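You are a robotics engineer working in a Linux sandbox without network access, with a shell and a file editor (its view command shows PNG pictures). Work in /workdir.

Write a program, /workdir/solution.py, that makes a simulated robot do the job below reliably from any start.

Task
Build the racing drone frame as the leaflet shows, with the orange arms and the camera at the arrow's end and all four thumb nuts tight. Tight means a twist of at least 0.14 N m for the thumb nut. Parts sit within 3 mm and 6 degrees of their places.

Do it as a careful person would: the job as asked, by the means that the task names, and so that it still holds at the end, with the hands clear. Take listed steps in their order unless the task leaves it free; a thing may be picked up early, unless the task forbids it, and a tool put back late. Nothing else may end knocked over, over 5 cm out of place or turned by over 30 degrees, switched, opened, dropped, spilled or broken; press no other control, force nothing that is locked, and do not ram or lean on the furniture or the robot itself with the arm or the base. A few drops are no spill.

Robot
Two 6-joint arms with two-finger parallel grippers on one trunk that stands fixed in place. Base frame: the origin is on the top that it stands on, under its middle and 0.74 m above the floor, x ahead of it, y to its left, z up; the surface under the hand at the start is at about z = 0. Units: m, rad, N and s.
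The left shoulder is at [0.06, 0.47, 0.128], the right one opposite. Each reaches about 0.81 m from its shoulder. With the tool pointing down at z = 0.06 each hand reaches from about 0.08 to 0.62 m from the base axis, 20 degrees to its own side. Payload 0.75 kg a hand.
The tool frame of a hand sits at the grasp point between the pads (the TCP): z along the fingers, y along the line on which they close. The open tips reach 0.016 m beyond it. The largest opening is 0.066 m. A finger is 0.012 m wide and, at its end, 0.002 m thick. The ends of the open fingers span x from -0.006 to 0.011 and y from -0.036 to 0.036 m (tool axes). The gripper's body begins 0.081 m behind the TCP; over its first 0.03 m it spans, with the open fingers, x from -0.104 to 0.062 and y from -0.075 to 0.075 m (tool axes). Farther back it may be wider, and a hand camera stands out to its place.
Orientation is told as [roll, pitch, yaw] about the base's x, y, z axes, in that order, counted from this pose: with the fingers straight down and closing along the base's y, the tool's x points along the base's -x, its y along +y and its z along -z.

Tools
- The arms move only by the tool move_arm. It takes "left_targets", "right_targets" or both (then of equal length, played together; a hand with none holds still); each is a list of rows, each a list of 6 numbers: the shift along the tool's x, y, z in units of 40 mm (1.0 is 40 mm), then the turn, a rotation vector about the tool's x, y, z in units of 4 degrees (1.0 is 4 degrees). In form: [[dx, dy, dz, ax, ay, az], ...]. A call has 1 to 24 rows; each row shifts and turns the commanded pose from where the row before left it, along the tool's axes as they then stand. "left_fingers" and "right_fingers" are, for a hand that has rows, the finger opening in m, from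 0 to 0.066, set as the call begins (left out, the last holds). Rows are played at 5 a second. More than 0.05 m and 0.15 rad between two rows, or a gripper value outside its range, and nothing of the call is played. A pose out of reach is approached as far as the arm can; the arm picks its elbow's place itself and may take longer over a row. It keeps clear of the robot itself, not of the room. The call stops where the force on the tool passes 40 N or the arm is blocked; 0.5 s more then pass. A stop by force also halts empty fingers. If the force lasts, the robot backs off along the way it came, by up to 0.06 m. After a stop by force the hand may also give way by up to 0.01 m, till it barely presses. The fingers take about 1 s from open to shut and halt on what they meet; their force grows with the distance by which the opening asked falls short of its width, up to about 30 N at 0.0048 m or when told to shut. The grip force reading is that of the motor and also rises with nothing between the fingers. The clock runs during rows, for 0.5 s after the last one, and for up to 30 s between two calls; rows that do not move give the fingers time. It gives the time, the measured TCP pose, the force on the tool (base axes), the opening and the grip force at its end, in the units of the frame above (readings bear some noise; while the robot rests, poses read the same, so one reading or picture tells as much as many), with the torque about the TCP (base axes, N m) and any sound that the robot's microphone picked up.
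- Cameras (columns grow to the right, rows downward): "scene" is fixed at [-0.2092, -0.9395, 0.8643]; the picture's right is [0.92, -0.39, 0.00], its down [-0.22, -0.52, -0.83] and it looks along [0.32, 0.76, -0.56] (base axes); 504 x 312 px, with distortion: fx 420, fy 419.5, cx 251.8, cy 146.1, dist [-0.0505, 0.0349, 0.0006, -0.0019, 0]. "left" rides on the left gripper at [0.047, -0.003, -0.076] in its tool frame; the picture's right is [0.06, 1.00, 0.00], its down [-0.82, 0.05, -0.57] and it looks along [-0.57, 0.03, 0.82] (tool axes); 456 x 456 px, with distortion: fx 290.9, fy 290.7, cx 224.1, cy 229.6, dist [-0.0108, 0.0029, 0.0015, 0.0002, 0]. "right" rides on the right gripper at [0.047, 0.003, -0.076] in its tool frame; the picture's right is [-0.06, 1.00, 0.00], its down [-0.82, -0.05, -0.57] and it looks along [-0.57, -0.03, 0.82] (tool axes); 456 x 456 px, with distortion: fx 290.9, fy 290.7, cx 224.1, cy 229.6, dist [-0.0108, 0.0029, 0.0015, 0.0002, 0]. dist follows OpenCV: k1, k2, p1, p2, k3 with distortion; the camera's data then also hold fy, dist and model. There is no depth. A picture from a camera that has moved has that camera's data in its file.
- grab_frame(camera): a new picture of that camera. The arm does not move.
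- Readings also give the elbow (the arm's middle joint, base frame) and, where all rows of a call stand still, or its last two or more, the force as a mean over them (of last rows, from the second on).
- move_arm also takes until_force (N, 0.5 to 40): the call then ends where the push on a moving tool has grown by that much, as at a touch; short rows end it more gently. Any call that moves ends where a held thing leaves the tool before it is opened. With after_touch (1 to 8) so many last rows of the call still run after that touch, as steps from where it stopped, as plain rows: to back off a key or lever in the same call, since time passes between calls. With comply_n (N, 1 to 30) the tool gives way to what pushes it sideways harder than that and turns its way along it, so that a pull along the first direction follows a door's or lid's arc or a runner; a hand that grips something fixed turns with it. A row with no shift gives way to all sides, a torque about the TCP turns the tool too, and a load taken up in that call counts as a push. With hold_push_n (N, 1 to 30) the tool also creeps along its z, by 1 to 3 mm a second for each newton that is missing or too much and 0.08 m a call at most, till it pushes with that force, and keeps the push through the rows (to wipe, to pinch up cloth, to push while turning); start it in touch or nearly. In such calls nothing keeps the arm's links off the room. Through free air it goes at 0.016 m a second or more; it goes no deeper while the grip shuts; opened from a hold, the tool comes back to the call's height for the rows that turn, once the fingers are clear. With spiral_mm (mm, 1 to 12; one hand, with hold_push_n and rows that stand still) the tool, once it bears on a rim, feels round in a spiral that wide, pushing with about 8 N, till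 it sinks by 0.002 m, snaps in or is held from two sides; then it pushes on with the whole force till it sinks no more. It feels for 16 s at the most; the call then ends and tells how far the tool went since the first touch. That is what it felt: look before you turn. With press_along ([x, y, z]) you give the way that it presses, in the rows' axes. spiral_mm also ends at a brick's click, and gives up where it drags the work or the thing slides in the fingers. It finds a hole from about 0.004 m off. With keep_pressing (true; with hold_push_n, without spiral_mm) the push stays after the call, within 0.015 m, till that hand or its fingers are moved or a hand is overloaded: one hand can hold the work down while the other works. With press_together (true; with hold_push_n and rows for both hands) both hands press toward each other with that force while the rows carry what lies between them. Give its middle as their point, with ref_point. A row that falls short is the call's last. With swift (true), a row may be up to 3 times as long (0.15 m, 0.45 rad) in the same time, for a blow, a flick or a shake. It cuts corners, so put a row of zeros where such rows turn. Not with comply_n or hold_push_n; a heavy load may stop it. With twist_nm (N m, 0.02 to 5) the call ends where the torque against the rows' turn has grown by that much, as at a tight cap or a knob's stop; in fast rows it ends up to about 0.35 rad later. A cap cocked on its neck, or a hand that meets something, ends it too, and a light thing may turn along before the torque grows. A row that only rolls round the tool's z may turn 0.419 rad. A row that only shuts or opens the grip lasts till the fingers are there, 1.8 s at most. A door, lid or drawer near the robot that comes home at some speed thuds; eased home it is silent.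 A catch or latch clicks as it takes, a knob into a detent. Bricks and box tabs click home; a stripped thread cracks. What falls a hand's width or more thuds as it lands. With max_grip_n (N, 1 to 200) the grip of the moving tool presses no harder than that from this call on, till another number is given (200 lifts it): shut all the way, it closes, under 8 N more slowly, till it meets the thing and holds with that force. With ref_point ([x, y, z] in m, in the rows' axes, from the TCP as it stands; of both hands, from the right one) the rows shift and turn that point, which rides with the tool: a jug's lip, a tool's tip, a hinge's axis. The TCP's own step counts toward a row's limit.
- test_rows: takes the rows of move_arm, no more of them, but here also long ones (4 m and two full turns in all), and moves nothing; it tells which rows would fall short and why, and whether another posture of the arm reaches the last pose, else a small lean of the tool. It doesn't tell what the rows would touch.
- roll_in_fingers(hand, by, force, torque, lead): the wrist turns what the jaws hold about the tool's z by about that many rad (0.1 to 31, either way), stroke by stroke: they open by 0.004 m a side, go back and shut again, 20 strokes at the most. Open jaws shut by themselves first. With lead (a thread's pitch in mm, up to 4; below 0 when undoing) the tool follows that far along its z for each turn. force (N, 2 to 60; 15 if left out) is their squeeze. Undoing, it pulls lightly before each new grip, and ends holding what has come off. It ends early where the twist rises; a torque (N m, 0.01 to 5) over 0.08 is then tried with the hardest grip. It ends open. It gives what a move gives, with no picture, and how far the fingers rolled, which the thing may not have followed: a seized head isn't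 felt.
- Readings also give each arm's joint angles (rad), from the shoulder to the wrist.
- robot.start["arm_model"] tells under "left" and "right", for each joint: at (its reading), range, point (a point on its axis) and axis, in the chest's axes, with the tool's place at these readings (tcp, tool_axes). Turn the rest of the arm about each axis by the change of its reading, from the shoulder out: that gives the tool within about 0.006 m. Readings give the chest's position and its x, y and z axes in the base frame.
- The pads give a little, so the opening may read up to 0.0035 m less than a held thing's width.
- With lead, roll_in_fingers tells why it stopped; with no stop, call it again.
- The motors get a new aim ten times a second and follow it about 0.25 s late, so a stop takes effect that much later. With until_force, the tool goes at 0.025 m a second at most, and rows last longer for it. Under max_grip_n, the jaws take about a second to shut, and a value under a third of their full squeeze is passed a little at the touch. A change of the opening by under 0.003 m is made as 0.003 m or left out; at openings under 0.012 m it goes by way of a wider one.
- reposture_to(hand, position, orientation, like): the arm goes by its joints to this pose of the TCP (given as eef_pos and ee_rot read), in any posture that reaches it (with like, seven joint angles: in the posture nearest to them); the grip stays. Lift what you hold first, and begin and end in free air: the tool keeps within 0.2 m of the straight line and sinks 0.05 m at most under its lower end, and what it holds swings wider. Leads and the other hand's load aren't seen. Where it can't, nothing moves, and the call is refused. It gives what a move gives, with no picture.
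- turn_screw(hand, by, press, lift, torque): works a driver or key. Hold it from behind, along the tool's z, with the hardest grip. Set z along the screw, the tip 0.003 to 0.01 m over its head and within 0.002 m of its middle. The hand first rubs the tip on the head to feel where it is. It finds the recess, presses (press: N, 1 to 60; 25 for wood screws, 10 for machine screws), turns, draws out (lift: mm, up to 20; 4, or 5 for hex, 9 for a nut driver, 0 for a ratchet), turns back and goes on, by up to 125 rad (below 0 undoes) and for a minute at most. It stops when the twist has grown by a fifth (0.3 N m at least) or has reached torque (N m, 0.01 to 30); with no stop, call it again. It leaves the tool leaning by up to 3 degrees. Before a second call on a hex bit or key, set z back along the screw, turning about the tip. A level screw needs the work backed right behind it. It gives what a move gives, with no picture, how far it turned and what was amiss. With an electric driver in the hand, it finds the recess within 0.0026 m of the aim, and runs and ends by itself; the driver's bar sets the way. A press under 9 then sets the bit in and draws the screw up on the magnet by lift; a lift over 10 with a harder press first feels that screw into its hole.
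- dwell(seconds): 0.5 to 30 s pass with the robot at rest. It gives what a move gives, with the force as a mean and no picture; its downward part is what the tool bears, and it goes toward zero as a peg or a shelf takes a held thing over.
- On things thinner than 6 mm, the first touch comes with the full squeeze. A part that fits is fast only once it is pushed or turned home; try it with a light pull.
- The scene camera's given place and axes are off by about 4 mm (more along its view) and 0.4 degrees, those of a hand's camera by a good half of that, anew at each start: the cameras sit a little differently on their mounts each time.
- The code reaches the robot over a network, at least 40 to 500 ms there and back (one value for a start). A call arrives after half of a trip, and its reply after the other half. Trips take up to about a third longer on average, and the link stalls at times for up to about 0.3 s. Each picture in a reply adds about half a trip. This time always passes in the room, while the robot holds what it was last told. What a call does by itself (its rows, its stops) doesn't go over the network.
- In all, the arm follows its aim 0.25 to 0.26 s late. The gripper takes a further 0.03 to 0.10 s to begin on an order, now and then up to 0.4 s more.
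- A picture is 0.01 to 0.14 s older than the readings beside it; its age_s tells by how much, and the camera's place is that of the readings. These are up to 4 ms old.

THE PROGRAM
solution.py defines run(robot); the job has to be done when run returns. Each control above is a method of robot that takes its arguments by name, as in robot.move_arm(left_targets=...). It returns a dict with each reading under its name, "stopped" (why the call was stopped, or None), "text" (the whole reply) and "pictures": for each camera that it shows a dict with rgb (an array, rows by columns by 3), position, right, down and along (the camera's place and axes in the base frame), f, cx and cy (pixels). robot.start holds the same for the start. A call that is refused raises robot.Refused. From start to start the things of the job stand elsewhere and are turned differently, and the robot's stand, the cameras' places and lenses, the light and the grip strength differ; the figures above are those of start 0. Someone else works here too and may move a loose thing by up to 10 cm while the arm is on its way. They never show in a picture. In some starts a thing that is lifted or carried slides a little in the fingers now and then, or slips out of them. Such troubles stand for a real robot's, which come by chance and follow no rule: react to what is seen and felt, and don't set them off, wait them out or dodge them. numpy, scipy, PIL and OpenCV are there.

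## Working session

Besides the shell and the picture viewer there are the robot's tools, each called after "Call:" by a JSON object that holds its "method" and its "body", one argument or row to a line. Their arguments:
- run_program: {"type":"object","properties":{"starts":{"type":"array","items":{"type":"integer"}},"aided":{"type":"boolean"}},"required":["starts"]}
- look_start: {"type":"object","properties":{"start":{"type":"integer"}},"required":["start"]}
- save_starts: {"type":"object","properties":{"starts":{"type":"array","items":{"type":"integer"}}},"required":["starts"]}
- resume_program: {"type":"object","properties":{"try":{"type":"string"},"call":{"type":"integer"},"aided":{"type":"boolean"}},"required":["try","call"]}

Start 0 reads:
time: 0.0
left_eef_pos: [0.2883, 0.3038, 0.3386]
left_ee_rot: [0.005, 0.005, -0.001]
left_force: [-0.3, 0.3, -0.2]
left_torque: [0.04, 0.02, 0.0]
left_grip_width: 0.0659
left_grasp_force: 0.0
left_joint angles: [0.63, -0.187, 0.0, 1.403, 0.0, 1.934, 0.628]
left_elbow: [0.0621, 0.468, 0.4341]
right_eef_pos: [0.2878, -0.0313, 0.2109]
right_ee_rot: [-0.013, 0.005, 0.002]
right_force: [0.1, 0.1, -0.1]
right_torque: [-0.02, 0.02, -0.02]
right_grip_width: 0.0659
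right_grasp_force: 0.1
right_joint angles: [1.093, 0.524, 0.0, 0.869, 0.0, 1.763, 1.089]
right_elbow: [0.1531, -0.291, 0.3581]
chest position: [-0.0, -0.0, 0.1279]
chest axes: [[1.0, 0.0, 0.0], [0.0, 1.0, 0.0], [0.0, 0.0, 1.0]]
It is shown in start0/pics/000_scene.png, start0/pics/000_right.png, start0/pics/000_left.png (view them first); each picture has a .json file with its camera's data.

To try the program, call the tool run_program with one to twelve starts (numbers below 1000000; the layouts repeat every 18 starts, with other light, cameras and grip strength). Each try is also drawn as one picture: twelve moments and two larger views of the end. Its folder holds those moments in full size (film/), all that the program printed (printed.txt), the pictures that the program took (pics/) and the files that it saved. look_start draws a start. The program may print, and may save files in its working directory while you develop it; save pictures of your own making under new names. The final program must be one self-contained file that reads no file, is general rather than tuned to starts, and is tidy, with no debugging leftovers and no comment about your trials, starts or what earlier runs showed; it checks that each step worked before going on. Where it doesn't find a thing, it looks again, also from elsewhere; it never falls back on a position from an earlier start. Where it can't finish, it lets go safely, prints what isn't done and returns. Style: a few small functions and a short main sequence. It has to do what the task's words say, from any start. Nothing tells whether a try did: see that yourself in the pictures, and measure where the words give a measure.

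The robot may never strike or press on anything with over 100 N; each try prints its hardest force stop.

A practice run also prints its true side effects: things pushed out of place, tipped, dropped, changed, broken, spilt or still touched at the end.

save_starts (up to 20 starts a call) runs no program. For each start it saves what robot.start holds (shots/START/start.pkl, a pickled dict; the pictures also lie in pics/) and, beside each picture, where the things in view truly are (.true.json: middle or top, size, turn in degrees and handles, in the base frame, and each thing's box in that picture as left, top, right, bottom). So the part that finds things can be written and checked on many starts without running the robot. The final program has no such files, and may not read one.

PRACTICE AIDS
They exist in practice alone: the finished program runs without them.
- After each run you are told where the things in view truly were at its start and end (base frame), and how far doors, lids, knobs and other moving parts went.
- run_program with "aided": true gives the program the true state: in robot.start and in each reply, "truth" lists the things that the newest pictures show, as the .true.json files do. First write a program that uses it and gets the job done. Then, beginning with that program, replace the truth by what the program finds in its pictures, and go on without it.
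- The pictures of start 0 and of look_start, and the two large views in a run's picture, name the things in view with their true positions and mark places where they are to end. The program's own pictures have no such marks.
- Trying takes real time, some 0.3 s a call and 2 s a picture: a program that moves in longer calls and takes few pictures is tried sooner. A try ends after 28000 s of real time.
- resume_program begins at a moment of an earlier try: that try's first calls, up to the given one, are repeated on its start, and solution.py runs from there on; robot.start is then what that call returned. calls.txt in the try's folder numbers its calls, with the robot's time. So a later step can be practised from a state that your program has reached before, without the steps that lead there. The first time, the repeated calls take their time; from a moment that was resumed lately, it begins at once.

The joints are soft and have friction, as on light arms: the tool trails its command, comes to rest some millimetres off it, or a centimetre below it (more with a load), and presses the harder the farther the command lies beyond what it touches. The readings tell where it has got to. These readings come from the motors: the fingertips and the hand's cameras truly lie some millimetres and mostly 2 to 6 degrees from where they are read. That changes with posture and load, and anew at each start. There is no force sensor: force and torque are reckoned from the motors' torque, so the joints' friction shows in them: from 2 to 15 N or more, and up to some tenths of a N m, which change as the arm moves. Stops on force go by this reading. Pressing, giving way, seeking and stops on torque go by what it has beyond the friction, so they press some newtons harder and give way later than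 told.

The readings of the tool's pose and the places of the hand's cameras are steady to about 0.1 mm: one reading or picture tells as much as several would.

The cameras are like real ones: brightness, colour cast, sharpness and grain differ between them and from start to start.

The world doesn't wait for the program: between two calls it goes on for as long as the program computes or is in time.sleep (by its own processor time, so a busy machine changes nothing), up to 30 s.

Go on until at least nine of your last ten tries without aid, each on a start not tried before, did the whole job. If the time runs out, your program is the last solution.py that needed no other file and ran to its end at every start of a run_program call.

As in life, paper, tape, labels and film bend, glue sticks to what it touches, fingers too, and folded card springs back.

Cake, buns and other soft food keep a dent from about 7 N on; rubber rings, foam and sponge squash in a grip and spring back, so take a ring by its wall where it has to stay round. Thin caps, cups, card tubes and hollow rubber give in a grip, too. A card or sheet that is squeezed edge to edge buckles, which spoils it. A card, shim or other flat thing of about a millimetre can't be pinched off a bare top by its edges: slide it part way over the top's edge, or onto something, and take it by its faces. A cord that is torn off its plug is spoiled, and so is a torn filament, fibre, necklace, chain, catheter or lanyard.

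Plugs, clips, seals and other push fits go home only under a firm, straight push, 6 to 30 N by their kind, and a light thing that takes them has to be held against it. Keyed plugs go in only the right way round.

```bash
cd /workdir; ls -laR . | head -60; nproc; python3 -c "import cv2, scipy, numpy; print(cv2.__version__, scipy.__version__, numpy.__version__)"; for f in start0/pics/*.json; do echo $f; cat $f; echo; done
```

```text
.:
total 16
drwxr-xr-x  4 agent agent 4096 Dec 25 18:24 .
drwxr-xr-x 22 root  root  4096 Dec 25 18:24 ..
drwxr-xr-x  2 agent agent 4096 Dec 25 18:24 pics
drwxr-xr-x  3 agent agent 4096 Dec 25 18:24 start0

./pics:
total 8
drwxr-xr-x 2 agent agent 4096 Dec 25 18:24 .
drwxr-xr-x 4 agent agent 4096 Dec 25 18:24 ..

./start0:
total 12
drwxr-xr-x 3 agent agent 4096 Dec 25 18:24 .
drwxr-xr-x 4 agent agent 4096 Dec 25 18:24 ..
drwxr-xr-x 2 agent agent 4096 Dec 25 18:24 pics

./start0/pics:
total 860
drwxr-xr-x 2 agent agent   4096 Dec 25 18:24 .
drwxr-xr-x 3 agent agent   4096 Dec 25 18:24 ..
-rw-r--r-- 1 agent agent    272 Jan  1  1970 000_left.json
-rw-r--r-- 1 agent agent 323356 Jan  1  1970 000_left.png
-rw-r--r-- 1 agent agent    278 Jan  1  1970 000_right.json
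-rw-r--r-- 1 agent agent 288823 Jan  1  1970 000_right.png
-rw-r--r-- 1 agent agent    276 Jan  1  1970 000_scene.json
-rw-r--r-- 1 agent agent 242874 Jan  1  1970 000_scene.png
2
4.12.0 1.16.1 2.3.5
start0/pics/000_left.json
{"position": [0.2417, 0.3, 0.4145], "right": [-0.0579, 0.9983, 0.0052], "down": [0.8198, 0.0445, 0.5708], "along": [0.5697, 0.0373, -0.821], "f": 290.9, "cx": 224.1, "cy": 229.6, "fy": 290.7, "dist": [-0.0108, 0.0029, 0.0015, 0.0002, 0], "model": "radial", "age_s": 0.041}
start0/pics/000_right.json
{"position": [0.2417, -0.028, 0.2873], "right": [0.0586, 0.9982, -0.0122], "down": [0.8202, -0.0413, 0.5706], "along": [0.5691, -0.0434, -0.8211], "f": 290.9, "cx": 224.1, "cy": 229.6, "fy": 290.7, "dist": [-0.0108, 0.0029, 0.0015, 0.0002, 0], "model": "radial", "age_s": 0.049}
start0/pics/000_scene.json
{"position": [-0.2092, -0.9395, 0.8643], "right": [0.9222, -0.3866, 0.0], "down": [-0.217, -0.5177, -0.8276], "along": [0.32, 0.7632, -0.5613], "f": 420.0, "cx": 251.8, "cy": 146.1, "fy": 419.5, "dist": [-0.0505, 0.0349, 0.0006, -0.0019, 0], "model": "radial", "age_s": 0.122}
```

View /workdir/start0/pics/000_scene.png

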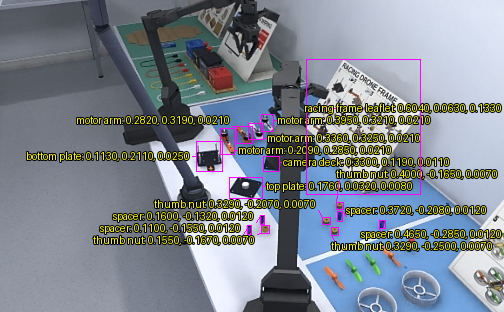

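View /workdir/start0/pics/000_right.png

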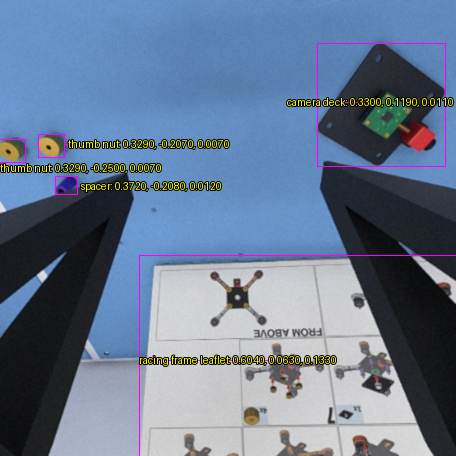

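View /workdir/start0/pics/000_left.png

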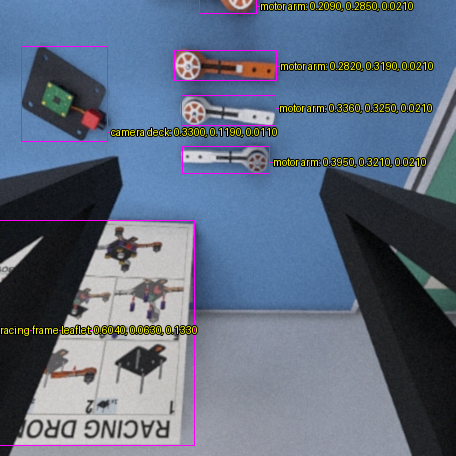

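Call:
{"method": "save_starts", "body": {
  "starts": [0,1,2,3,4,5,6,7,8,9,10,11,12,13,14,15,16,17]
}}

```text
shots/0: start.pkl, pics/000_scene.true.json, pics/000_right.true.json, pics/000_left.true.json
shots/1: start.pkl, pics/000_scene.true.json, pics/000_right.true.json, pics/000_left.true.json
shots/2: start.pkl, pics/000_scene.true.json, pics/000_right.true.json, pics/000_left.true.json
shots/3: start.pkl, pics/000_scene.true.json, pics/000_right.true.json, pics/000_left.true.json
shots/4: start.pkl, pics/000_scene.true.json, pics/000_right.true.json, pics/000_left.true.json
shots/5: start.pkl, pics/000_scene.true.json, pics/000_right.true.json, pics/000_left.true.json
shots/6: start.pkl, pics/000_scene.true.json, pics/000_right.true.json, pics/000_left.true.json
shots/7: start.pkl, pics/000_scene.true.json, pics/000_right.true.json, pics/000_left.true.json
shots/8: start.pkl, pics/000_scene.true.json, pics/000_right.true.json, pics/000_left.true.json
shots/9: start.pkl, pics/000_scene.true.json, pics/000_right.true.json, pics/000_left.true.json
shots/10: start.pkl, pics/000_scene.true.json, pics/000_right.true.json, pics/000_left.true.json
shots/11: start.pkl, pics/000_scene.true.json, pics/000_right.true.json, pics/000_left.true.json
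shots/12: start.pkl, pics/000_scene.true.json, pics/000_right.true.json, pics/000_left.true.json
shots/13: start.pkl, pics/000_scene.true.json, pics/000_right.true.json, pics/000_left.true.json
shots/14: start.pkl, pics/000_scene.true.json, pics/000_right.true.json, pics/000_left.true.json
shots/15: start.pkl, pics/000_scene.true.json, pics/000_right.true.json, pics/000_left.true.json
shots/16: start.pkl, pics/000_scene.true.json, pics/000_right.true.json, pics/000_left.true.json
shots/17: start.pkl, pics/000_scene.true.json, pics/000_right.true.json, pics/000_left.true.json
```

Call:
{"method": "look_start", "body": {
  "start": 1
}}

```text
time: 0.0
left_eef_pos: [0.3421, 0.2415, 0.2129]
left_ee_rot: [0.007, 0.007, -0.002]
left_force: [-0.3, 0.3, 0.5]
left_torque: [0.02, 0.01, 0.01]
left_grip_width: 0.0659
left_grasp_force: 0.0
left_joint angles: [0.681, 0.021, 0.0, 1.597, 0.0, 1.536, 0.679]
left_elbow: [0.111, 0.429, 0.427]
right_eef_pos: [0.3402, -0.0973, 0.2117]
right_ee_rot: [-0.011, 0.009, 0.0]
right_force: [0.0, -1.2, -0.9]
right_torque: [0.04, -0.03, 0.04]
right_grip_width: 0.0659
right_grasp_force: 0.1
right_joint angles: [0.925, 0.394, 0.0, 1.079, 0.0, 1.682, 0.925]
right_elbow: [0.1619, -0.3341, 0.3819]
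chest position: [-0.0001, -0.0, 0.1279]
chest axes: [[1.0, 0.0, 0.0], [0.0, 1.0, 0.0], [0.0, 0.0, 1.0]]
pictures: runs/002_start1/pics/000_scene.png, runs/002_start1/pics/000_right.png, runs/002_start1/pics/000_left.png
```

```bash
cd /workdir; cat shots/0/pics/000_scene.true.json; echo; python3 -c "
import pickle
s=pickle.load(open('shots/0/start.pkl','rb'))
for k,v in s.items():
    if k=='pictures':
        for c,p in v.items(): print(c,{a:(b.shape if a=='rgb' else b) for a,b in p.items()})
    else: print(k,repr(v))
"
```

```text
{"time_s": 0.0, "things": [{"name": "bottom plate", "centre": [0.113, 0.211, 0.025], "size": [0.084, 0.116, 0.05], "yaw": -11.0, "tilt": 0, "foot_top_z": [0.0, 0.05], "box": [196, 141, 222, 171]}, {"name": "motor arm", "centre": [0.209, 0.285, 0.021], "size": [0.122, 0.031, 0.045], "yaw": 86.0, "tilt": 3, "foot_top_z": [-0.005, 0.046], "box": [220, 128, 234, 154]}, {"name": "motor arm", "centre": [0.282, 0.319, 0.021], "size": [0.122, 0.031, 0.045], "yaw": -92.0, "tilt": 3, "foot_top_z": [-0.005, 0.046], "box": [236, 126, 252, 143]}, {"name": "motor arm", "centre": [0.336, 0.325, 0.021], "size": [0.122, 0.031, 0.045], "yaw": -95.0, "tilt": 3, "foot_top_z": [-0.005, 0.046], "box": [248, 123, 263, 139]}, {"name": "motor arm", "centre": [0.395, 0.321, 0.021], "size": [0.122, 0.031, 0.045], "yaw": 92.0, "tilt": 3, "foot_top_z": [-0.005, 0.046], "box": [261, 114, 273, 131]}, {"name": "camera deck", "centre": [0.33, 0.119, 0.011], "size": [0.084, 0.102, 0.022], "yaw": 147.0, "tilt": 0, "foot_top_z": [0.0, 0.022], "box": [263, 156, 279, 171]}, {"name": "top plate", "centre": [0.176, 0.032, 0.008], "size": [0.084, 0.084, 0.016], "yaw": 46.0, "tilt": 0, "foot_top_z": [0.0, 0.016], "box": [229, 177, 262, 198]}, {"name": "spacer", "centre": [0.465, -0.285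, 0.012], "size": [0.012, 0.012, 0.024], "yaw": -144.0, "tilt": 0, "foot_top_z": [0.0, 0.024], "box": [379, 220, 385, 228]}, {"name": "spacer", "centre": [0.372, -0.208, 0.012], "size": [0.012, 0.012, 0.024], "yaw": 68.0, "tilt": 0, "foot_top_z": [0.0, 0.024], "box": [337, 211, 342, 221]}, {"name": "spacer", "centre": [0.11, -0.155, 0.012], "size": [0.012, 0.012, 0.024], "yaw": 154.0, "tilt": 0, "foot_top_z": [0.0, 0.024], "box": [247, 225, 251, 234]}, {"name": "spacer", "centre": [0.16, -0.132, 0.012], "size": [0.012, 0.012, 0.024], "yaw": 109.0, "tilt": 0, "foot_top_z": [0.0, 0.024], "box": [260, 215, 264, 224]}, {"name": "thumb nut", "centre": [0.155, -0.167, 0.007], "size": [0.019, 0.02, 0.013], "yaw": -90.0, "tilt": 0, "foot_top_z": [0.0, 0.013], "box": [261, 225, 269, 233]}, {"name": "thumb nut", "centre": [0.329, -0.207, 0.007], "size": [0.019, 0.02, 0.013], "yaw": -123.0, "tilt": 0, "foot_top_z": [0.0, 0.013], "box": [322, 217, 330, 224]}, {"name": "thumb nut", "centre": [0.329, -0.25, 0.007], "size": [0.019, 0.02, 0.013], "yaw": -89.0, "tilt": 0, "foot_top_z": [0.0, 0.013], "box": [331, 227, 338, 235]}, {"name": "thumb nut", "centre": [0.4, -0.165, 0.007], "size": [0.019, 0.02, 0.013], "yaw": -113.0, "tilt": 0, "foot_top_z": [0.0, 0.013], "box": [336, 202, 343, 209]}, {"name": "racing frame leaflet", "centre": [0.604, 0.063, 0.133], "size": [0.42, 0.193, 0.265], "yaw": -92.0, "tilt": 0, "foot_top_z": [0.0, 0.265], "box": [306, 59, 420, 194]}]}
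stopped None
text 'time: 0.0\nleft_eef_pos: [0.2883, 0.3038, 0.3386]\nleft_ee_rot: [0.005, 0.005, -0.001]\nleft_force: [-0.3, 0.3, -0.2]\nleft_torque: [0.04, 0.02, 0.0]\nleft_grip_width: 0.0659\nleft_grasp_force: 0.0\nleft_joint angles: [0.63, -0.187, 0.0, 1.403, 0.0, 1.934, 0.628]\nleft_elbow: [0.0621, 0.468, 0.4341]\nright_eef_pos: [0.2878, -0.0313, 0.2109]\nright_ee_rot: [-0.013, 0.005, 0.002]\nright_force: [0.1, 0.1, -0.1]\nright_torque: [-0.02, 0.02, -0.02]\nright_grip_width: 0.0659\nright_grasp_force: 0.1\nright_joint angles: [1.093, 0.524, 0.0, 0.869, 0.0, 1.763, 1.089]\nright_elbow: [0.1531, -0.291, 0.3581]\nchest position: [-0.0, -0.0, 0.1279]\nchest axes: [[1.0, 0.0, 0.0], [0.0, 1.0, 0.0], [0.0, 0.0, 1.0]]'
time 0.0
left_eef_pos [0.2883, 0.3038, 0.3386]
left_ee_rot [0.005, 0.005, -0.001]
left_force [-0.3, 0.3, -0.2]
left_torque [0.04, 0.02, 0.0]
left_grip_width 0.0659
left_grasp_force 0.0
left_joint angles [0.63, -0.187, 0.0, 1.403, 0.0, 1.934, 0.628]
left_elbow [0.0621, 0.468, 0.4341]
right_eef_pos [0.2878, -0.0313, 0.2109]
right_ee_rot [-0.013, 0.005, 0.002]
right_force [0.1, 0.1, -0.1]
right_torque [-0.02, 0.02, -0.02]
right_grip_width 0.0659
right_grasp_force 0.1
right_joint angles [1.093, 0.524, 0.0, 0.869, 0.0, 1.763, 1.089]
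right_elbow [0.1531, -0.291, 0.3581]
chest position [-0.0, -0.0, 0.1279]
chest axes [[1.0, 0.0, 0.0], [0.0, 1.0, 0.0], [0.0, 0.0, 1.0]]
scene {'position': array([-0.2092, -0.9395,  0.8643]), 'right': array([ 0.9222, -0.3866,  0.    ]), 'down': array([-0.217 , -0.5177, -0.8276]), 'along': array([ 0.32  ,  0.7632, -0.5613]), 'f': 420.0, 'cx': 251.8, 'cy': 146.1, 'fy': 419.5, 'dist': array([-0.0505,  0.0349,  0.0006, -0.0019,  0.    ]), 'model': 'radial', 'age_s': 0.122, 'rgb': (312, 504, 3)}
right {'position': array([ 0.2417, -0.028 ,  0.2873]), 'right': array([ 0.0586,  0.9982, -0.0122]), 'down': array([ 0.8202, -0.0413,  0.5706]), 'along': array([ 0.5691, -0.0434, -0.8211]), 'f': 290.9, 'cx': 224.1, 'cy': 229.6, 'fy': 290.7, 'dist': array([-0.0108,  0.0029,  0.0015,  0.0002,  0.    ]), 'model': 'radial', 'age_s': 0.049, 'rgb': (456, 456, 3)}
left {'position': array([0.2417, 0.3   , 0.4145]), 'right': array([-0.0579,  0.9983,  0.0052]), 'down': array([0.8198, 0.0445, 0.5708]), 'along': array([ 0.5697,  0.0373, -0.821 ]), 'f': 290.9, 'cx': 224.1, 'cy': 229.6, 'fy': 290.7, 'dist': array([-0.0108,  0.0029,  0.0015,  0.0002,  0.    ]), 'model': 'radial', 'age_s': 0.041, 'rgb': (456, 456, 3)}
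arm_model {'left': {'at': [0.62971, -0.18745, 0.0, 1.40272, -0.00035, 1.93417, 0.62762], 'range': [[-3.05433, 3.05433], [-1.81514, 1.22173], [0.0, 0.0], [0.03491, 3.10669], [-3.05433, 3.05433], [-1.8326, 2.19911], [-3.05433, 3.05433]], 'point': [[0.06, 0.47, -0.048], [0.06, 0.47, 0.0], [0.06, 0.47, 0.0], [0.0621, 0.4685, 0.3059], [0.2136, 0.3581, 0.3755], [0.2894, 0.3029, 0.4103], [0.2888, 0.3034, 0.3056]], 'axis': [[0.0, 0.0, -1.0], [0.5889, 0.8082, 0.0], [0.0, 0.0, 0.0], [0.5889, 0.8082, 0.0], [-0.7577, 0.5521, -0.3481], [0.5888, 0.8083, 0.0003], [0.0061, -0.0049, 1.0]], 'slides': [False, False, False, False, False, False, False], 'tcp': [0.2882, 0.3038, 0.2106], 'tool_axes': [[-1.0, 0.0011, 0.0054], [0.0011, 1.0, 0.0049], [-0.0053, 0.0049, -1.0]]}, 'right': {'at': [1.0917, 0.5243, 0.0, 0.869, 0.00035, 1.76208, 1.08909], 'range': [[-3.05433, 3.05433], [-1.81514, 1.22173], [0.0, 0.0], [0.03491, 3.10669], [-3.05433, 3.05433], [-1.8326, 2.19911], [-3.05433, 3.05433]], 'point': [[0.06, -0.47, -0.048], [0.06, -0.47, 0.0], [0.06, -0.47, 0.0], [0.153, -0.291, 0.2299], [0.2437, -0.1163, 0.2652], [0.2891, -0.0289, 0.2829], [0.2884, -0.0302, 0.1781]], 'axis': [[0.0, 0.0, 1.0], [-0.8874, 0.4609, 0.0], [0.0, 0.0, 0.0], [-0.8874, 0.4609, 0.0], [0.4537, 0.8735, 0.1765], [-0.8875, 0.4609, 0.0004], [-0.0067, -0.012, -0.9999]], 'slides': [False, False, False, False, False, False, False], 'tcp': [0.2878, -0.0313, 0.0831], 'tool_axes': [[-1.0, -0.0019, 0.006], [-0.002, 0.9999, -0.012], [-0.0059, -0.012, -0.9999]]}}
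```

View /workdir/runs/002_start1/pics/000_scene.png

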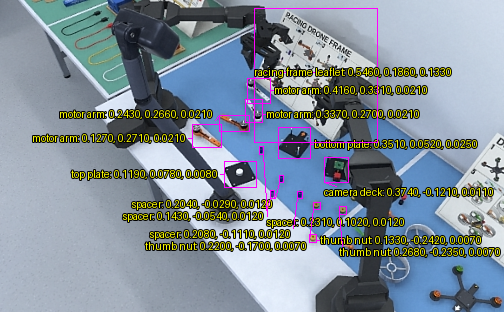

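```bash
cd /workdir; mkdir -p dev; cat > dev/layouts.py <<'E'
import pickle, json, numpy as np, cv2
ims=[]
for i in range(18):
    s=pickle.load(open(f'shots/{i}/start.pkl','rb'))
    t=json.load(open(f'shots/{i}/pics/000_scene.true.json'))['things']
    p=s['pictures']['scene']
    print('==',i,'scene',p['position'],p['along'],p['f'],p['rgb'].shape,'L',s['left_eef_pos'],'R',s['right_eef_pos'], s['chest position'], s['pictures']['left']['f'], s['pictures']['left']['rgb'].shape, s['arm_model']['left']['point'][1])
    for x in t: print('   ',x['name'],x['centre'],x['yaw'],x['size'] if x['name'] in('racing frame leaflet','bottom plate') else '')
    ims.append(p['rgb'])
for k in range(3):
    m=np.vstack([np.hstack(ims[k*6+r*3:k*6+r*3+3]) for r in range(2)])
    cv2.imwrite(f'dev/scenes{k}.png',m[...,::-1])
E
python3 dev/layouts.py
```

```text
== 0 scene [-0.2092 -0.9395  0.8643] [ 0.32    0.7632 -0.5613] 420.0 (312, 504, 3) L [0.2883, 0.3038, 0.3386] R [0.2878, -0.0313, 0.2109] [-0.0, -0.0, 0.1279] 290.9 (456, 456, 3) [0.06, 0.47, 0.0]
    bottom plate [0.113, 0.211, 0.025] -11.0 [0.084, 0.116, 0.05]
    motor arm [0.209, 0.285, 0.021] 86.0 
    motor arm [0.282, 0.319, 0.021] -92.0 
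    motor arm [0.336, 0.325, 0.021] -95.0 
    motor arm [0.395, 0.321, 0.021] 92.0 
    camera deck [0.33, 0.119, 0.011] 147.0 
    top plate [0.176, 0.032, 0.008] 46.0 
    spacer [0.465, -0.285, 0.012] -144.0 
    spacer [0.372, -0.208, 0.012] 68.0 
    spacer [0.11, -0.155, 0.012] 154.0 
    spacer [0.16, -0.132, 0.012] 109.0 
    thumb nut [0.155, -0.167, 0.007] -90.0 
    thumb nut [0.329, -0.207, 0.007] -123.0 
    thumb nut [0.329, -0.25, 0.007] -89.0 
    thumb nut [0.4, -0.165, 0.007] -113.0 
    racing frame leaflet [0.604, 0.063, 0.133] -92.0 [0.42, 0.193, 0.265]
== 1 scene [-0.3684 -0.5677  1.1139] [ 0.4097  0.4906 -0.7691] 420.0 (312, 504, 3) L [0.3421, 0.2415, 0.2129] R [0.3402, -0.0973, 0.2117] [-0.0001, -0.0, 0.1279] 290.9 (456, 456, 3) [0.06, 0.47, 0.0]
    bottom plate [0.351, 0.052, 0.025] 106.0 [0.084, 0.116, 0.05]
    motor arm [0.127, 0.271, 0.021] 104.0 
    motor arm [0.243, 0.266, 0.021] -75.0 
    motor arm [0.337, 0.27, 0.021] -108.0 
    motor arm [0.416, 0.331, 0.021] 90.0 
    camera deck [0.374, -0.121, 0.011] -55.0 
    top plate [0.119, 0.078, 0.008] -107.0 
    spacer [0.204, -0.029, 0.012] 34.0 
    spacer [0.143, -0.054, 0.012] 11.0 
    spacer [0.231, 0.102, 0.012] -12.0 
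    spacer [0.208, -0.111, 0.012] -121.0 
    thumb nut [0.133, -0.242, 0.007] 37.0 
    thumb nut [0.22, -0.17, 0.007] -106.0 
    thumb nut [0.268, -0.235, 0.007] -66.0 
    thumb nut [0.33, -0.228, 0.007] -70.0 
    racing frame leaflet [0.546, 0.186, 0.133] -90.0 [0.42, 0.193, 0.265]
== 2 scene [-0.0879 -0.0198  0.9815] [ 0.3183  0.038  -0.9472] 358.8 (312, 504, 3) L [0.2861, 0.0503, 0.2635] R [0.3676, -0.1991, 0.2124] [-0.0001, 0.0001, 0.1278] 290.9 (456, 456, 3) [0.06, 0.47, 0.0]
    bottom plate [0.312, 0.039, 0.025] -80.0 [0.084, 0.116, 0.05]
    motor arm [0.156, 0.245, 0.021] 79.0 
    motor arm [0.267, 0.177, 0.021] -70.0 
    motor arm [0.348, 0.221, 0.021] -85.0 
    motor arm [0.431, 0.23, 0.021] 85.0 
    camera deck [0.312, -0.088, 0.011] 81.0 
    top plate [0.169, -0.092, 0.008] 90.0 
    spacer [0.098, -0.088, 0.012] -154.0 
    spacer [0.262, -0.272, 0.012] -128.0 
    spacer [0.289, -0.183, 0.012] 26.0 
    spacer [0.403, -0.055, 0.012] -128.0 
    thumb nut [0.318, -0.273, 0.007] -83.0 
    thumb nut [0.205, -0.27, 0.007] -75.0 
    thumb nut [0.362, -0.185, 0.007] -93.0 
    thumb nut [0.474, -0.228, 0.007] -97.0 
    video antenna [0.43, -0.435, 0.023] -90.0 
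== 3 scene [-0.3616 -0.5094  0.8557] [ 0.5263  0.586  -0.6161] 420.0 (312, 504, 3) L [0.338, 0.3437, 0.2716] R [0.396, -0.4709, 0.2045] [0.0, -0.0001, 0.128] 290.9 (456, 456, 3) [0.06, 0.47, 0.0]
    bottom plate [0.366, 0.285, 0.025] -103.0 [0.084, 0.116, 0.05]
    motor arm [0.153, 0.32, 0.021] 93.0 
    motor arm [0.282, 0.429, 0.021] -93.0 
    motor arm [0.357, 0.422, 0.021] -95.0 
    motor arm [0.417, 0.477, 0.021] 93.0 
    camera deck [0.248, 0.164, 0.011] 95.0 
    top plate [0.4, 0.12, 0.008] 140.0 
    spacer [0.225, 0.017, 0.012] 144.0 
    spacer [0.275, -0.141, 0.012] -39.0 
    spacer [0.111, 0.077, 0.012] -76.0 
    spacer [0.142, -0.043, 0.012] -72.0 
    thumb nut [0.227, -0.057, 0.007] -79.0 
    thumb nut [0.346, -0.154, 0.007] -89.0 
    thumb nut [0.469, -0.027, 0.007] -107.0 
    thumb nut [0.36, 0.023, 0.007] -97.0 
    ducted drone frame [0.365, -0.535, 0.016] -90.0 
== 4 scene [-0.2893  0.5534  0.6321] [ 0.5469 -0.6196 -0.5631] 420.0 (312, 504, 3) L [0.3333, 0.1191, 0.2114] R [0.3645, -0.2052, 0.2133] [0.0, 0.0001, 0.1279] 290.9 (456, 456, 3) [0.06, 0.47, 0.0]
    bottom plate [0.261, 0.053, 0.025] -145.0 [0.084, 0.116, 0.05]
    motor arm [0.184, 0.238, 0.021] 81.0 
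    motor arm [0.325, 0.251, 0.021] -99.0 
    motor arm [0.395, 0.234, 0.021] -90.0 
    motor arm [0.473, 0.217, 0.021] 70.0 
    camera deck [0.425, 0.025, 0.011] -136.0 
    top plate [0.192, -0.127, 0.008] 15.0 
    spacer [0.289, -0.078, 0.012] -125.0 
    spacer [0.499, -0.074, 0.012] 124.0 
    spacer [0.36, -0.127, 0.012] -174.0 
    spacer [0.593, -0.289, 0.012] -46.0 
    thumb nut [0.163, -0.304, 0.007] 136.0 
    thumb nut [0.242, -0.291, 0.007] -69.0 
    thumb nut [0.373, -0.296, 0.007] -87.0 
    thumb nut [0.388, -0.254, 0.007] -110.0 
    push-on propeller [0.361, -0.435, 0.008] -98.0 
== 5 scene [-0.0217  0.8258  0.4789] [ 0.1932 -0.8988 -0.3934] 420.0 (312, 504, 3) L [0.3473, 0.0689, 0.2121] R [0.3539, -0.2233, 0.238] [0.0001, -0.0, 0.1281] 290.9 (456, 456, 3) [0.06, 0.47, 0.0]
    bottom plate [0.284, 0.022, 0.025] 83.0 [0.084, 0.116, 0.05]
    motor arm [0.225, 0.205, 0.021] -102.0 
    motor arm [0.318, 0.258, 0.021] -83.0 
    motor arm [0.394, 0.159, 0.021] 99.0 
    camera deck [0.228, -0.128, 0.011] -116.0 
    top plate [0.043, -0.235, 0.008] 0.0 
    spacer [0.343, -0.186, 0.012] 76.0 
    spacer [0.137, -0.084, 0.012] 161.0 
    spacer [0.39, -0.127, 0.012] -71.0 
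    spacer [0.115, -0.15, 0.012] 62.0 
    thumb nut [0.315, -0.261, 0.007] -112.0 
    thumb nut [0.164, -0.268, 0.007] -112.0 
    thumb nut [0.227, -0.227, 0.007] -98.0 
    thumb nut [0.36, -0.235, 0.007] -130.0 
    racing frame leaflet [0.535, 0.032, 0.133] -89.0 [0.42, 0.193, 0.265]
    video antenna [0.43, -0.435, 0.023] -90.0 
== 6 scene [0.1201 0.3593 1.0011] [ 0.1406 -0.2905 -0.9465] 390.5 (312, 504, 3) L [0.4002, 0.3495, 0.2136] R [0.3513, -0.0418, 0.2106] [-0.0001, -0.0001, 0.1279] 290.9 (456, 456, 3) [0.06, 0.47, 0.0]
    bottom plate [0.373, 0.173, 0.025] 14.0 [0.084, 0.116, 0.05]
    motor arm [0.226, 0.241, 0.021] 72.0 
    motor arm [0.317, 0.365, 0.021] -74.0 
    motor arm [0.397, 0.377, 0.021] -100.0 
    motor arm [0.469, 0.336, 0.021] 77.0 
    camera deck [0.415, -0.065, 0.011] -7.0 
    top plate [0.191, 0.014, 0.008] 41.0 
    spacer [0.308, -0.157, 0.012] -19.0 
    spacer [0.3, 0.001, 0.012] 83.0 
    spacer [0.491, -0.032, 0.012] -21.0 
    spacer [0.371, -0.22, 0.012] 160.0 
    thumb nut [0.269, -0.192, 0.007] 46.0 
    thumb nut [0.326, -0.202, 0.007] -82.0 
    thumb nut [0.317, -0.081, 0.007] -51.0 
    racing frame leaflet [0.629, 0.13, 0.133] -89.0 [0.42, 0.193, 0.265]
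    push-on propeller [0.303, -0.335, 0.008] -95.0 
== 7 scene [-0.2741 -0.5648  0.8382] [ 0.55    0.5682 -0.6121] 385.4 (312, 504, 3) L [0.3283, 0.4754, 0.262] R [0.3956, -0.4704, 0.2045] [-0.0001, -0.0001, 0.1281] 290.9 (456, 456, 3) [0.06, 0.47, 0.0]
    bottom plate [0.155, 0.257, 0.025] 89.0 [0.084, 0.116, 0.05]
    motor arm [0.261, 0.386, 0.021] 88.0 
    motor arm [0.332, 0.396, 0.021] -95.0 
    motor arm [0.395, 0.483, 0.021] -81.0 
    motor arm [0.431, 0.342, 0.021] 117.0 
    camera deck [0.368, 0.049, 0.011] -119.0 
    top plate [0.295, 0.197, 0.008] -66.0 
    spacer [0.411, -0.083, 0.012] -161.0 
    spacer [0.407, 0.198, 0.012] 142.0 
    spacer [0.513, -0.054, 0.012] -48.0 
    spacer [0.507, -0.109, 0.012] -135.0 
    thumb nut [0.152, -0.039, 0.007] -95.0 
    thumb nut [0.26, -0.136, 0.007] -69.0 
    thumb nut [0.244, -0.094, 0.007] -75.0 
    thumb nut [0.375, -0.082, 0.007] 6.0 
    ducted drone frame [0.365, -0.535, 0.016] -90.0 
== 8 scene [-0.3333  0.5072  0.7118] [ 0.5165 -0.5959 -0.6149] 420.0 (312, 504, 3) L [0.3501, 0.0559, 0.2107] R [0.4058, -0.3227, 0.2402] [0.0, -0.0001, 0.1281] 290.9 (456, 456, 3) [0.06, 0.47, 0.0]
    bottom plate [0.18, -0.051, 0.025] 56.0 [0.084, 0.116, 0.05]
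    motor arm [0.127, 0.187, 0.021] 101.0 
    motor arm [0.217, 0.249, 0.021] -65.0 
    motor arm [0.333, 0.261, 0.021] -65.0 
    motor arm [0.42, 0.207, 0.021] 86.0 
    camera deck [0.268, -0.2, 0.011] 81.0 
    top plate [0.325, 0.053, 0.008] 84.0 
    spacer [0.302, -0.019, 0.012] 53.0 
    spacer [0.337, -0.089, 0.012] 179.0 
    spacer [0.437, -0.284, 0.012] -143.0 
    thumb nut [0.122, -0.224, 0.007] -84.0 
    thumb nut [0.238, -0.353, 0.007] -95.0 
    thumb nut [0.208, -0.285, 0.007] -62.0 
    thumb nut [0.317, -0.324, 0.007] -114.0 
    video antenna [0.43, -0.435, 0.023] -90.0 
    racing frame leaflet [0.577, -0.003, 0.133] -90.0 [0.42, 0.193, 0.265]
== 9 scene [-0.1566 -0.5184  0.7101] [ 0.4327  0.6018 -0.6713] 368.1 (312, 504, 3) L [0.3367, 0.1117, 0.2119] R [0.3757, -0.1834, 0.2124] [0.0002, -0.0002, 0.1279] 290.9 (456, 456, 3) [0.06, 0.47, 0.0]
    bottom plate [0.276, 0.148, 0.025] -85.0 [0.084, 0.116, 0.05]
    motor arm [0.217, 0.287, 0.021] 70.0 
    motor arm [0.312, 0.329, 0.021] -102.0 
    motor arm [0.39, 0.229, 0.021] -97.0 
    motor arm [0.464, 0.319, 0.021] 109.0 
    camera deck [0.415, 0.088, 0.011] 92.0 
    top plate [0.327, -0.071, 0.008] 143.0 
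    spacer [0.493, -0.137, 0.012] -1.0 
    spacer [0.308, -0.282, 0.012] -148.0 
    spacer [0.244, -0.139, 0.012] -29.0 
    spacer [0.107, -0.166, 0.012] -153.0 
    thumb nut [0.356, -0.182, 0.007] -69.0 
    thumb nut [0.203, -0.273, 0.007] -99.0 
    thumb nut [0.424, -0.156, 0.007] -81.0 
    thumb nut [0.303, -0.166, 0.007] -70.0 
    push-on propeller [0.361, -0.385, 0.008] -98.0 
== 10 scene [ 0.1199 -0.0631  1.026 ] [ 0.1959  0.147  -0.9695] 363.7 (312, 504, 3) L [0.3647, 0.2836, 0.2355] R [0.352, -0.0403, 0.2105] [-0.0, 0.0001, 0.1281] 290.9 (456, 456, 3) [0.06, 0.47, 0.0]
    bottom plate [0.422, 0.137, 0.025] 127.0 [0.084, 0.116, 0.05]
    motor arm [0.164, 0.306, 0.021] 106.0 
    motor arm [0.249, 0.297, 0.021] -74.0 
    motor arm [0.386, 0.422, 0.021] -101.0 
    motor arm [0.49, 0.353, 0.021] 85.0 
    camera deck [0.447, -0.066, 0.011] 24.0 
    top plate [0.199, 0.073, 0.008] 123.0 
    spacer [0.302, 0.017, 0.012] -168.0 
    spacer [0.304, -0.03, 0.012] 47.0 
    spacer [0.45, -0.207, 0.012] -93.0 
    spacer [0.28, 0.085, 0.012] -79.0 
    thumb nut [0.209, -0.151, 0.007] 39.0 
    thumb nut [0.31, -0.073, 0.007] -119.0 
    thumb nut [0.252, -0.176, 0.007] -87.0 
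    thumb nut [0.547, -0.102, 0.007] -90.0 
    racing frame leaflet [0.628, 0.184, 0.133] -89.0 [0.42, 0.193, 0.265]
== 11 scene [-0.196  -0.7082  0.9152] [ 0.4988  0.5315 -0.6846] 420.0 (312, 504, 3) L [0.3233, 0.266, 0.2449] R [0.3949, -0.6107, 0.1988] [-0.0001, 0.0, 0.1279] 290.9 (456, 456, 3) [0.06, 0.47, 0.0]
    bottom plate [0.376, 0.178, 0.025] 113.0 [0.084, 0.116, 0.05]
    motor arm [0.197, 0.315, 0.021] 108.0 
    motor arm [0.269, 0.376, 0.021] -97.0 
    motor arm [0.35, 0.384, 0.021] -101.0 
    motor arm [0.445, 0.4, 0.021] 121.0 
    camera deck [0.309, -0.053, 0.011] -166.0 
    top plate [0.201, 0.101, 0.008] -136.0 
    spacer [0.404, 0.072, 0.012] 115.0 
    spacer [0.185, -0.278, 0.012] -70.0 
    spacer [0.462, 0.081, 0.012] -150.0 
    spacer [0.474, 0.122, 0.012] 67.0 
    thumb nut [0.193, -0.056, 0.007] 96.0 
    thumb nut [0.25, -0.165, 0.007] -95.0 
    thumb nut [0.428, -0.108, 0.007] -73.0 
    thumb nut [0.494, -0.115, 0.007] -71.0 
    ducted drone frame [0.365, -0.585, 0.016] -90.0 
== 12 scene [-0.1922  0.5585  0.837 ] [ 0.479  -0.4615 -0.7467] 419.4 (312, 504, 3) L [0.3242, 0.1431, 0.2415] R [0.307, -0.1763, 0.2879] [-0.0, 0.0, 0.1279] 290.9 (456, 456, 3) [0.06, 0.47, 0.0]
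    bottom plate [0.307, 0.092, 0.025] 35.0 [0.084, 0.116, 0.05]
    motor arm [0.135, 0.289, 0.021] 119.0 
    motor arm [0.237, 0.332, 0.021] -84.0 
    motor arm [0.339, 0.339, 0.021] -89.0 
    motor arm [0.411, 0.32, 0.021] 81.0 
    camera deck [0.299, -0.095, 0.011] -92.0 
    top plate [0.175, -0.035, 0.008] 9.0 
    spacer [0.434, 0.15, 0.012] 58.0 
    spacer [0.417, -0.053, 0.012] 119.0 
    spacer [0.516, -0.314, 0.012] -137.0 
    spacer [0.212, -0.143, 0.012] -28.0 
    thumb nut [0.288, -0.309, 0.007] 8.0 
    thumb nut [0.165, -0.276, 0.007] -133.0 
    thumb nut [0.281, -0.203, 0.007] -116.0 
    thumb nut [0.376, -0.183, 0.007] 122.0 
    racing frame leaflet [0.562, 0.049, 0.133] -89.0 [0.42, 0.193, 0.265]
== 13 scene [-0.2337 -0.4862  0.6843] [ 0.4622  0.6504 -0.6028] 408.0 (312, 504, 3) L [0.3291, 0.2586, 0.2781] R [0.3534, -0.0281, 0.2104] [0.0, -0.0001, 0.1282] 290.9 (456, 456, 3) [0.06, 0.47, 0.0]
    bottom plate [0.363, 0.095, 0.025] 99.0 [0.084, 0.116, 0.05]
    motor arm [0.109, 0.305, 0.021] 124.0 
    motor arm [0.233, 0.409, 0.021] -85.0 
    motor arm [0.299, 0.425, 0.021] -78.0 
    motor arm [0.364, 0.274, 0.021] 62.0 
    camera deck [0.324, -0.041, 0.011] -78.0 
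    top plate [0.179, 0.001, 0.008] -10.0 
    spacer [0.207, 0.123, 0.012] -115.0 
    spacer [0.355, -0.136, 0.012] 103.0 
    spacer [0.069, -0.089, 0.012] -72.0 
    spacer [0.222, 0.267, 0.012] -119.0 
    thumb nut [0.212, -0.16, 0.007] -4.0 
    thumb nut [0.182, -0.117, 0.007] -140.0 
    thumb nut [0.281, -0.138, 0.007] -55.0 
    thumb nut [0.319, -0.205, 0.007] -35.0 
    racing frame leaflet [0.542, 0.168, 0.133] -90.0 [0.42, 0.193, 0.265]
== 14 scene [-0.3724  0.5583  1.073 ] [ 0.5077 -0.391  -0.7677] 420.0 (312, 504, 3) L [0.3788, 0.1777, 0.2119] R [0.3244, -0.1428, 0.2509] [0.0, -0.0001, 0.128] 290.9 (456, 456, 3) [0.06, 0.47, 0.0]
    bottom plate [0.375, 0.022, 0.025] 155.0 [0.084, 0.116, 0.05]
    motor arm [0.117, 0.232, 0.021] 118.0 
    motor arm [0.233, 0.22, 0.021] -80.0 
    motor arm [0.337, 0.203, 0.021] -98.0 
    motor arm [0.427, 0.261, 0.021] 90.0 
    camera deck [0.194, 0.072, 0.011] 124.0 
    top plate [0.202, -0.15, 0.008] -108.0 
    spacer [0.5, -0.196, 0.012] 137.0 
    spacer [0.187, -0.269, 0.012] 161.0 
    spacer [0.182, -0.022, 0.012] 142.0 
    spacer [0.112, -0.148, 0.012] 133.0 
    thumb nut [0.089, -0.188, 0.007] -72.0 
    thumb nut [0.323, -0.142, 0.007] -101.0 
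    thumb nut [0.235, -0.255, 0.007] -111.0 
    thumb nut [0.286, -0.268, 0.007] -109.0 
    racing frame leaflet [0.57, 0.134, 0.133] -88.0 [0.42, 0.193, 0.265]
== 15 scene [0.0213 0.5789 0.8714] [ 0.2702 -0.5527 -0.7884] 420.0 (312, 504, 3) L [0.3349, 0.1162, 0.2573] R [0.3211, -0.1487, 0.2126] [-0.0, 0.0, 0.128] 290.9 (456, 456, 3) [0.06, 0.47, 0.0]
    bottom plate [0.236, 0.065, 0.025] -15.0 [0.084, 0.116, 0.05]
    motor arm [0.315, 0.237, 0.021] -112.0 
    motor arm [0.391, 0.243, 0.021] -83.0 
    motor arm [0.455, 0.27, 0.021] 89.0 
    camera deck [0.413, -0.101, 0.011] 15.0 
    top plate [0.127, -0.198, 0.008] 12.0 
    spacer [0.601, -0.216, 0.012] 114.0 
    spacer [0.306, -0.073, 0.012] -147.0 
    spacer [0.426, 0.098, 0.012] 149.0 
    spacer [0.396, -0.204, 0.012] 103.0 
    thumb nut [0.29, -0.133, 0.007] -98.0 
    thumb nut [0.285, -0.266, 0.007] -60.0 
    thumb nut [0.354, -0.215, 0.007] -77.0 
    thumb nut [0.305, -0.195, 0.007] -86.0 
    push-on propeller [0.303, -0.385, 0.008] -95.0 
    push-on propeller [0.361, -0.385, 0.008] -98.0 
== 16 scene [-0.0503  0.4796  0.9371] [ 0.3543 -0.5283 -0.7716] 384.3 (312, 504, 3) L [0.3966, 0.4711, 0.2578] R [0.3871, -0.376, 0.2621] [-0.0001, 0.0, 0.1282] 290.9 (456, 456, 3) [0.06, 0.47, 0.0]
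    bottom plate [0.445, -0.218, 0.025] 157.0 [0.084, 0.116, 0.05]
    motor arm [0.19, 0.146, 0.021] 116.0 
    motor arm [0.319, 0.255, 0.021] -105.0 
    motor arm [0.39, 0.252, 0.021] -90.0 
    motor arm [0.455, 0.22, 0.021] 78.0 
    camera deck [0.401, -0.036, 0.011] -37.0 
    top plate [0.211, -0.02, 0.008] -60.0 
    spacer [0.176, -0.418, 0.012] -36.0 
    spacer [0.316, -0.14, 0.012] 153.0 
    spacer [0.468, -0.361, 0.012] 93.0 
    spacer [0.14, -0.256, 0.012] 77.0 
    thumb nut [0.079, -0.214, 0.007] -154.0 
    thumb nut [0.293, -0.329, 0.007] -129.0 
    thumb nut [0.329, -0.186, 0.007] -129.0 
    thumb nut [0.306, -0.282, 0.007] -104.0 
    video antenna [0.48, -0.435, 0.023] -90.0 
== 17 scene [-0.2953 -0.5087  0.5233] [ 0.6576  0.5864 -0.473 ] 395.4 (312, 504, 3) L [0.333, 0.122, 0.2602] R [0.317, -0.1567, 0.2134] [-0.0001, 0.0001, 0.128] 290.9 (456, 456, 3) [0.06, 0.47, 0.0]
    bottom plate [0.333, 0.083, 0.025] 122.0 [0.084, 0.116, 0.05]
    motor arm [0.189, 0.222, 0.021] 79.0 
    motor arm [0.276, 0.236, 0.021] -106.0 
    motor arm [0.368, 0.289, 0.021] -103.0 
    motor arm [0.483, 0.268, 0.021] 96.0 
    camera deck [0.47, 0.111, 0.011] 177.0 
    top plate [0.247, -0.125, 0.008] -137.0 
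    spacer [0.485, -0.009, 0.012] -10.0 
    spacer [0.436, -0.103, 0.012] -87.0 
    spacer [0.288, -0.244, 0.012] -105.0 
    spacer [0.279, -0.012, 0.012] -137.0 
    thumb nut [0.118, -0.188, 0.007] -104.0 
    thumb nut [0.44, -0.176, 0.007] -91.0 
    thumb nut [0.427, -0.269, 0.007] -88.0 
    thumb nut [0.369, -0.122, 0.007] 13.0 
    push-on propeller [0.303, -0.385, 0.008] -95.0 
```

View /workdir/dev/scenes0.png

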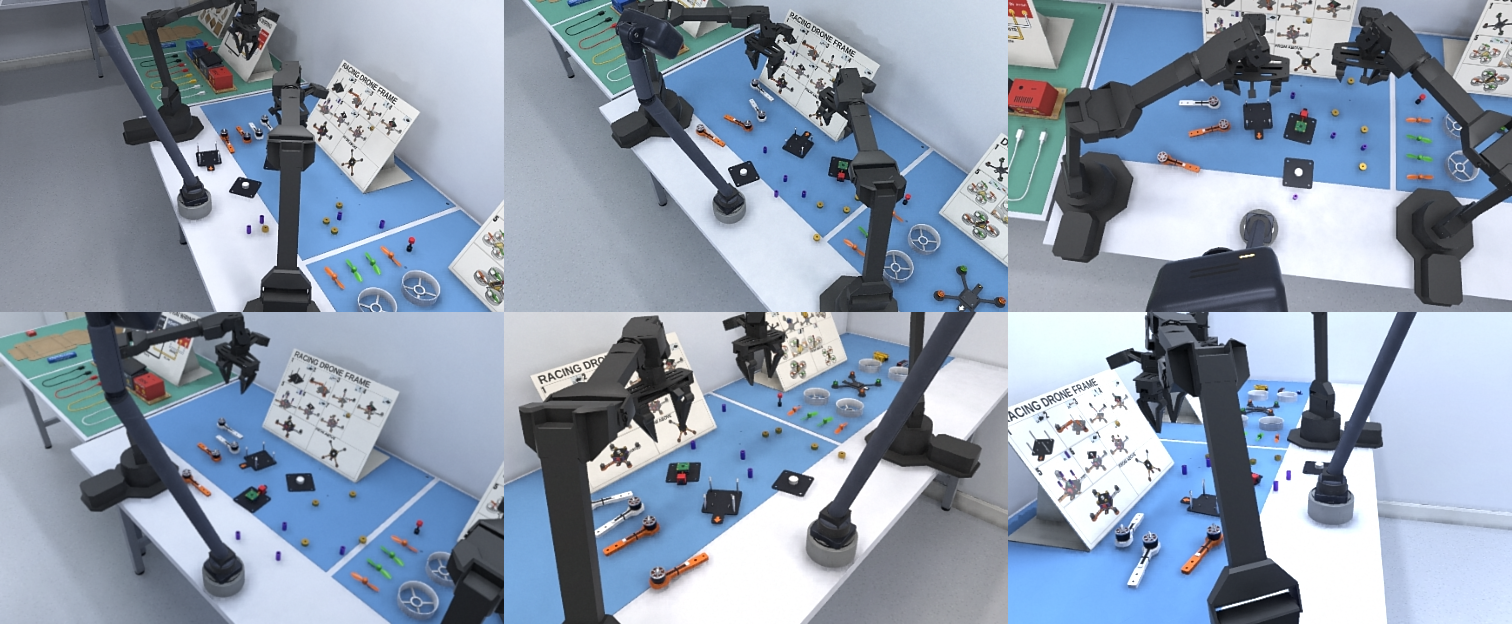

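```bash
cd /workdir; cat > dev/base.py <<'E'
import numpy as np, cv2, pickle
from scipy.spatial.transform import Rotation as Rot
R0=np.diag([-1.,1.,-1.])
def rot(r=0,p=0,y=0): return Rot.from_euler('xyz',[r,p,y]).as_matrix()@R0
class Arm:
    def __init__(s,robot,side):
        s.robot=robot; s.side=side; s.take(robot.start); s.cp=s.p.copy(); s.cR=s.R.copy()
    def take(s,r):
        s.r=r; s.p=np.array(r[s.side+'_eef_pos']); s.R=rot(*r[s.side+'_ee_rot'])
    def rows(s,p,R,step=0.035,turn=0.12,hold=0):
        dp=np.array(p)-s.cp; rv=Rot.from_matrix(s.cR.T@R).as_rotvec()
        n=int(max(1,np.ceil(np.linalg.norm(dp)/step),np.ceil(np.linalg.norm(rv)/turn)))
        out=[]
        for i in range(n):
            Ri=s.cR@Rot.from_rotvec(rv*i/n).as_matrix()
            out.append([*(Ri.T@dp/n/0.04),*(np.degrees(rv/n)/4)])
        return [[float(v) for v in r] for r in out]+[[0.]*6]*hold
    def go(s,p,R,fingers=None,step=0.035,turn=0.12,hold=0,**kw):
        rows=s.rows(p,R,step,turn,hold)
        for i in range(0,len(rows),24):
            a={s.side+'_targets':rows[i:i+24]}
            if fingers is not None: a[s.side+'_fingers']=fingers
            r=s.robot.move_arm(**a,**kw); s.take(r)
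        s.cp=np.array(p,float); s.cR=R
        print(s.side,'t',r['time'],'err mm',np.round((s.p-s.cp)*1e3,1),'deg',np.round(np.degrees(Rot.from_matrix(s.R@s.cR.T).as_rotvec()),2),'F',r[s.side+'_force'],r['stopped'],list(r.get('pictures',{})))
        return r
E
cat > dev/p1.py <<'E'
def run(robot):
    L=Arm(robot,'left'); Rr=Arm(robot,'right')
    r=Rr.go([0.3,-0.3,0.25],rot())
    print(r['text']); print(r.keys())
    for y,z,x in [(0.06,0.25,0.38),(0.17,0.24,0.50),(0.06,0.24,0.50),(-0.04,0.24,0.5),(-0.04,0.14,0.46),(0.06,0.14,0.46),(0.17,0.14,0.46),(0.17,0.07,0.42),(-0.04,0.07,0.42)]:
        L.go([x,y,z],rot(0,-0.35,0))
        r=robot.grab_frame(camera='left')
    print(r['text']); print(r.keys())
E
cat dev/base.py dev/p1.py > solution.py
```

```text
(no output)
```

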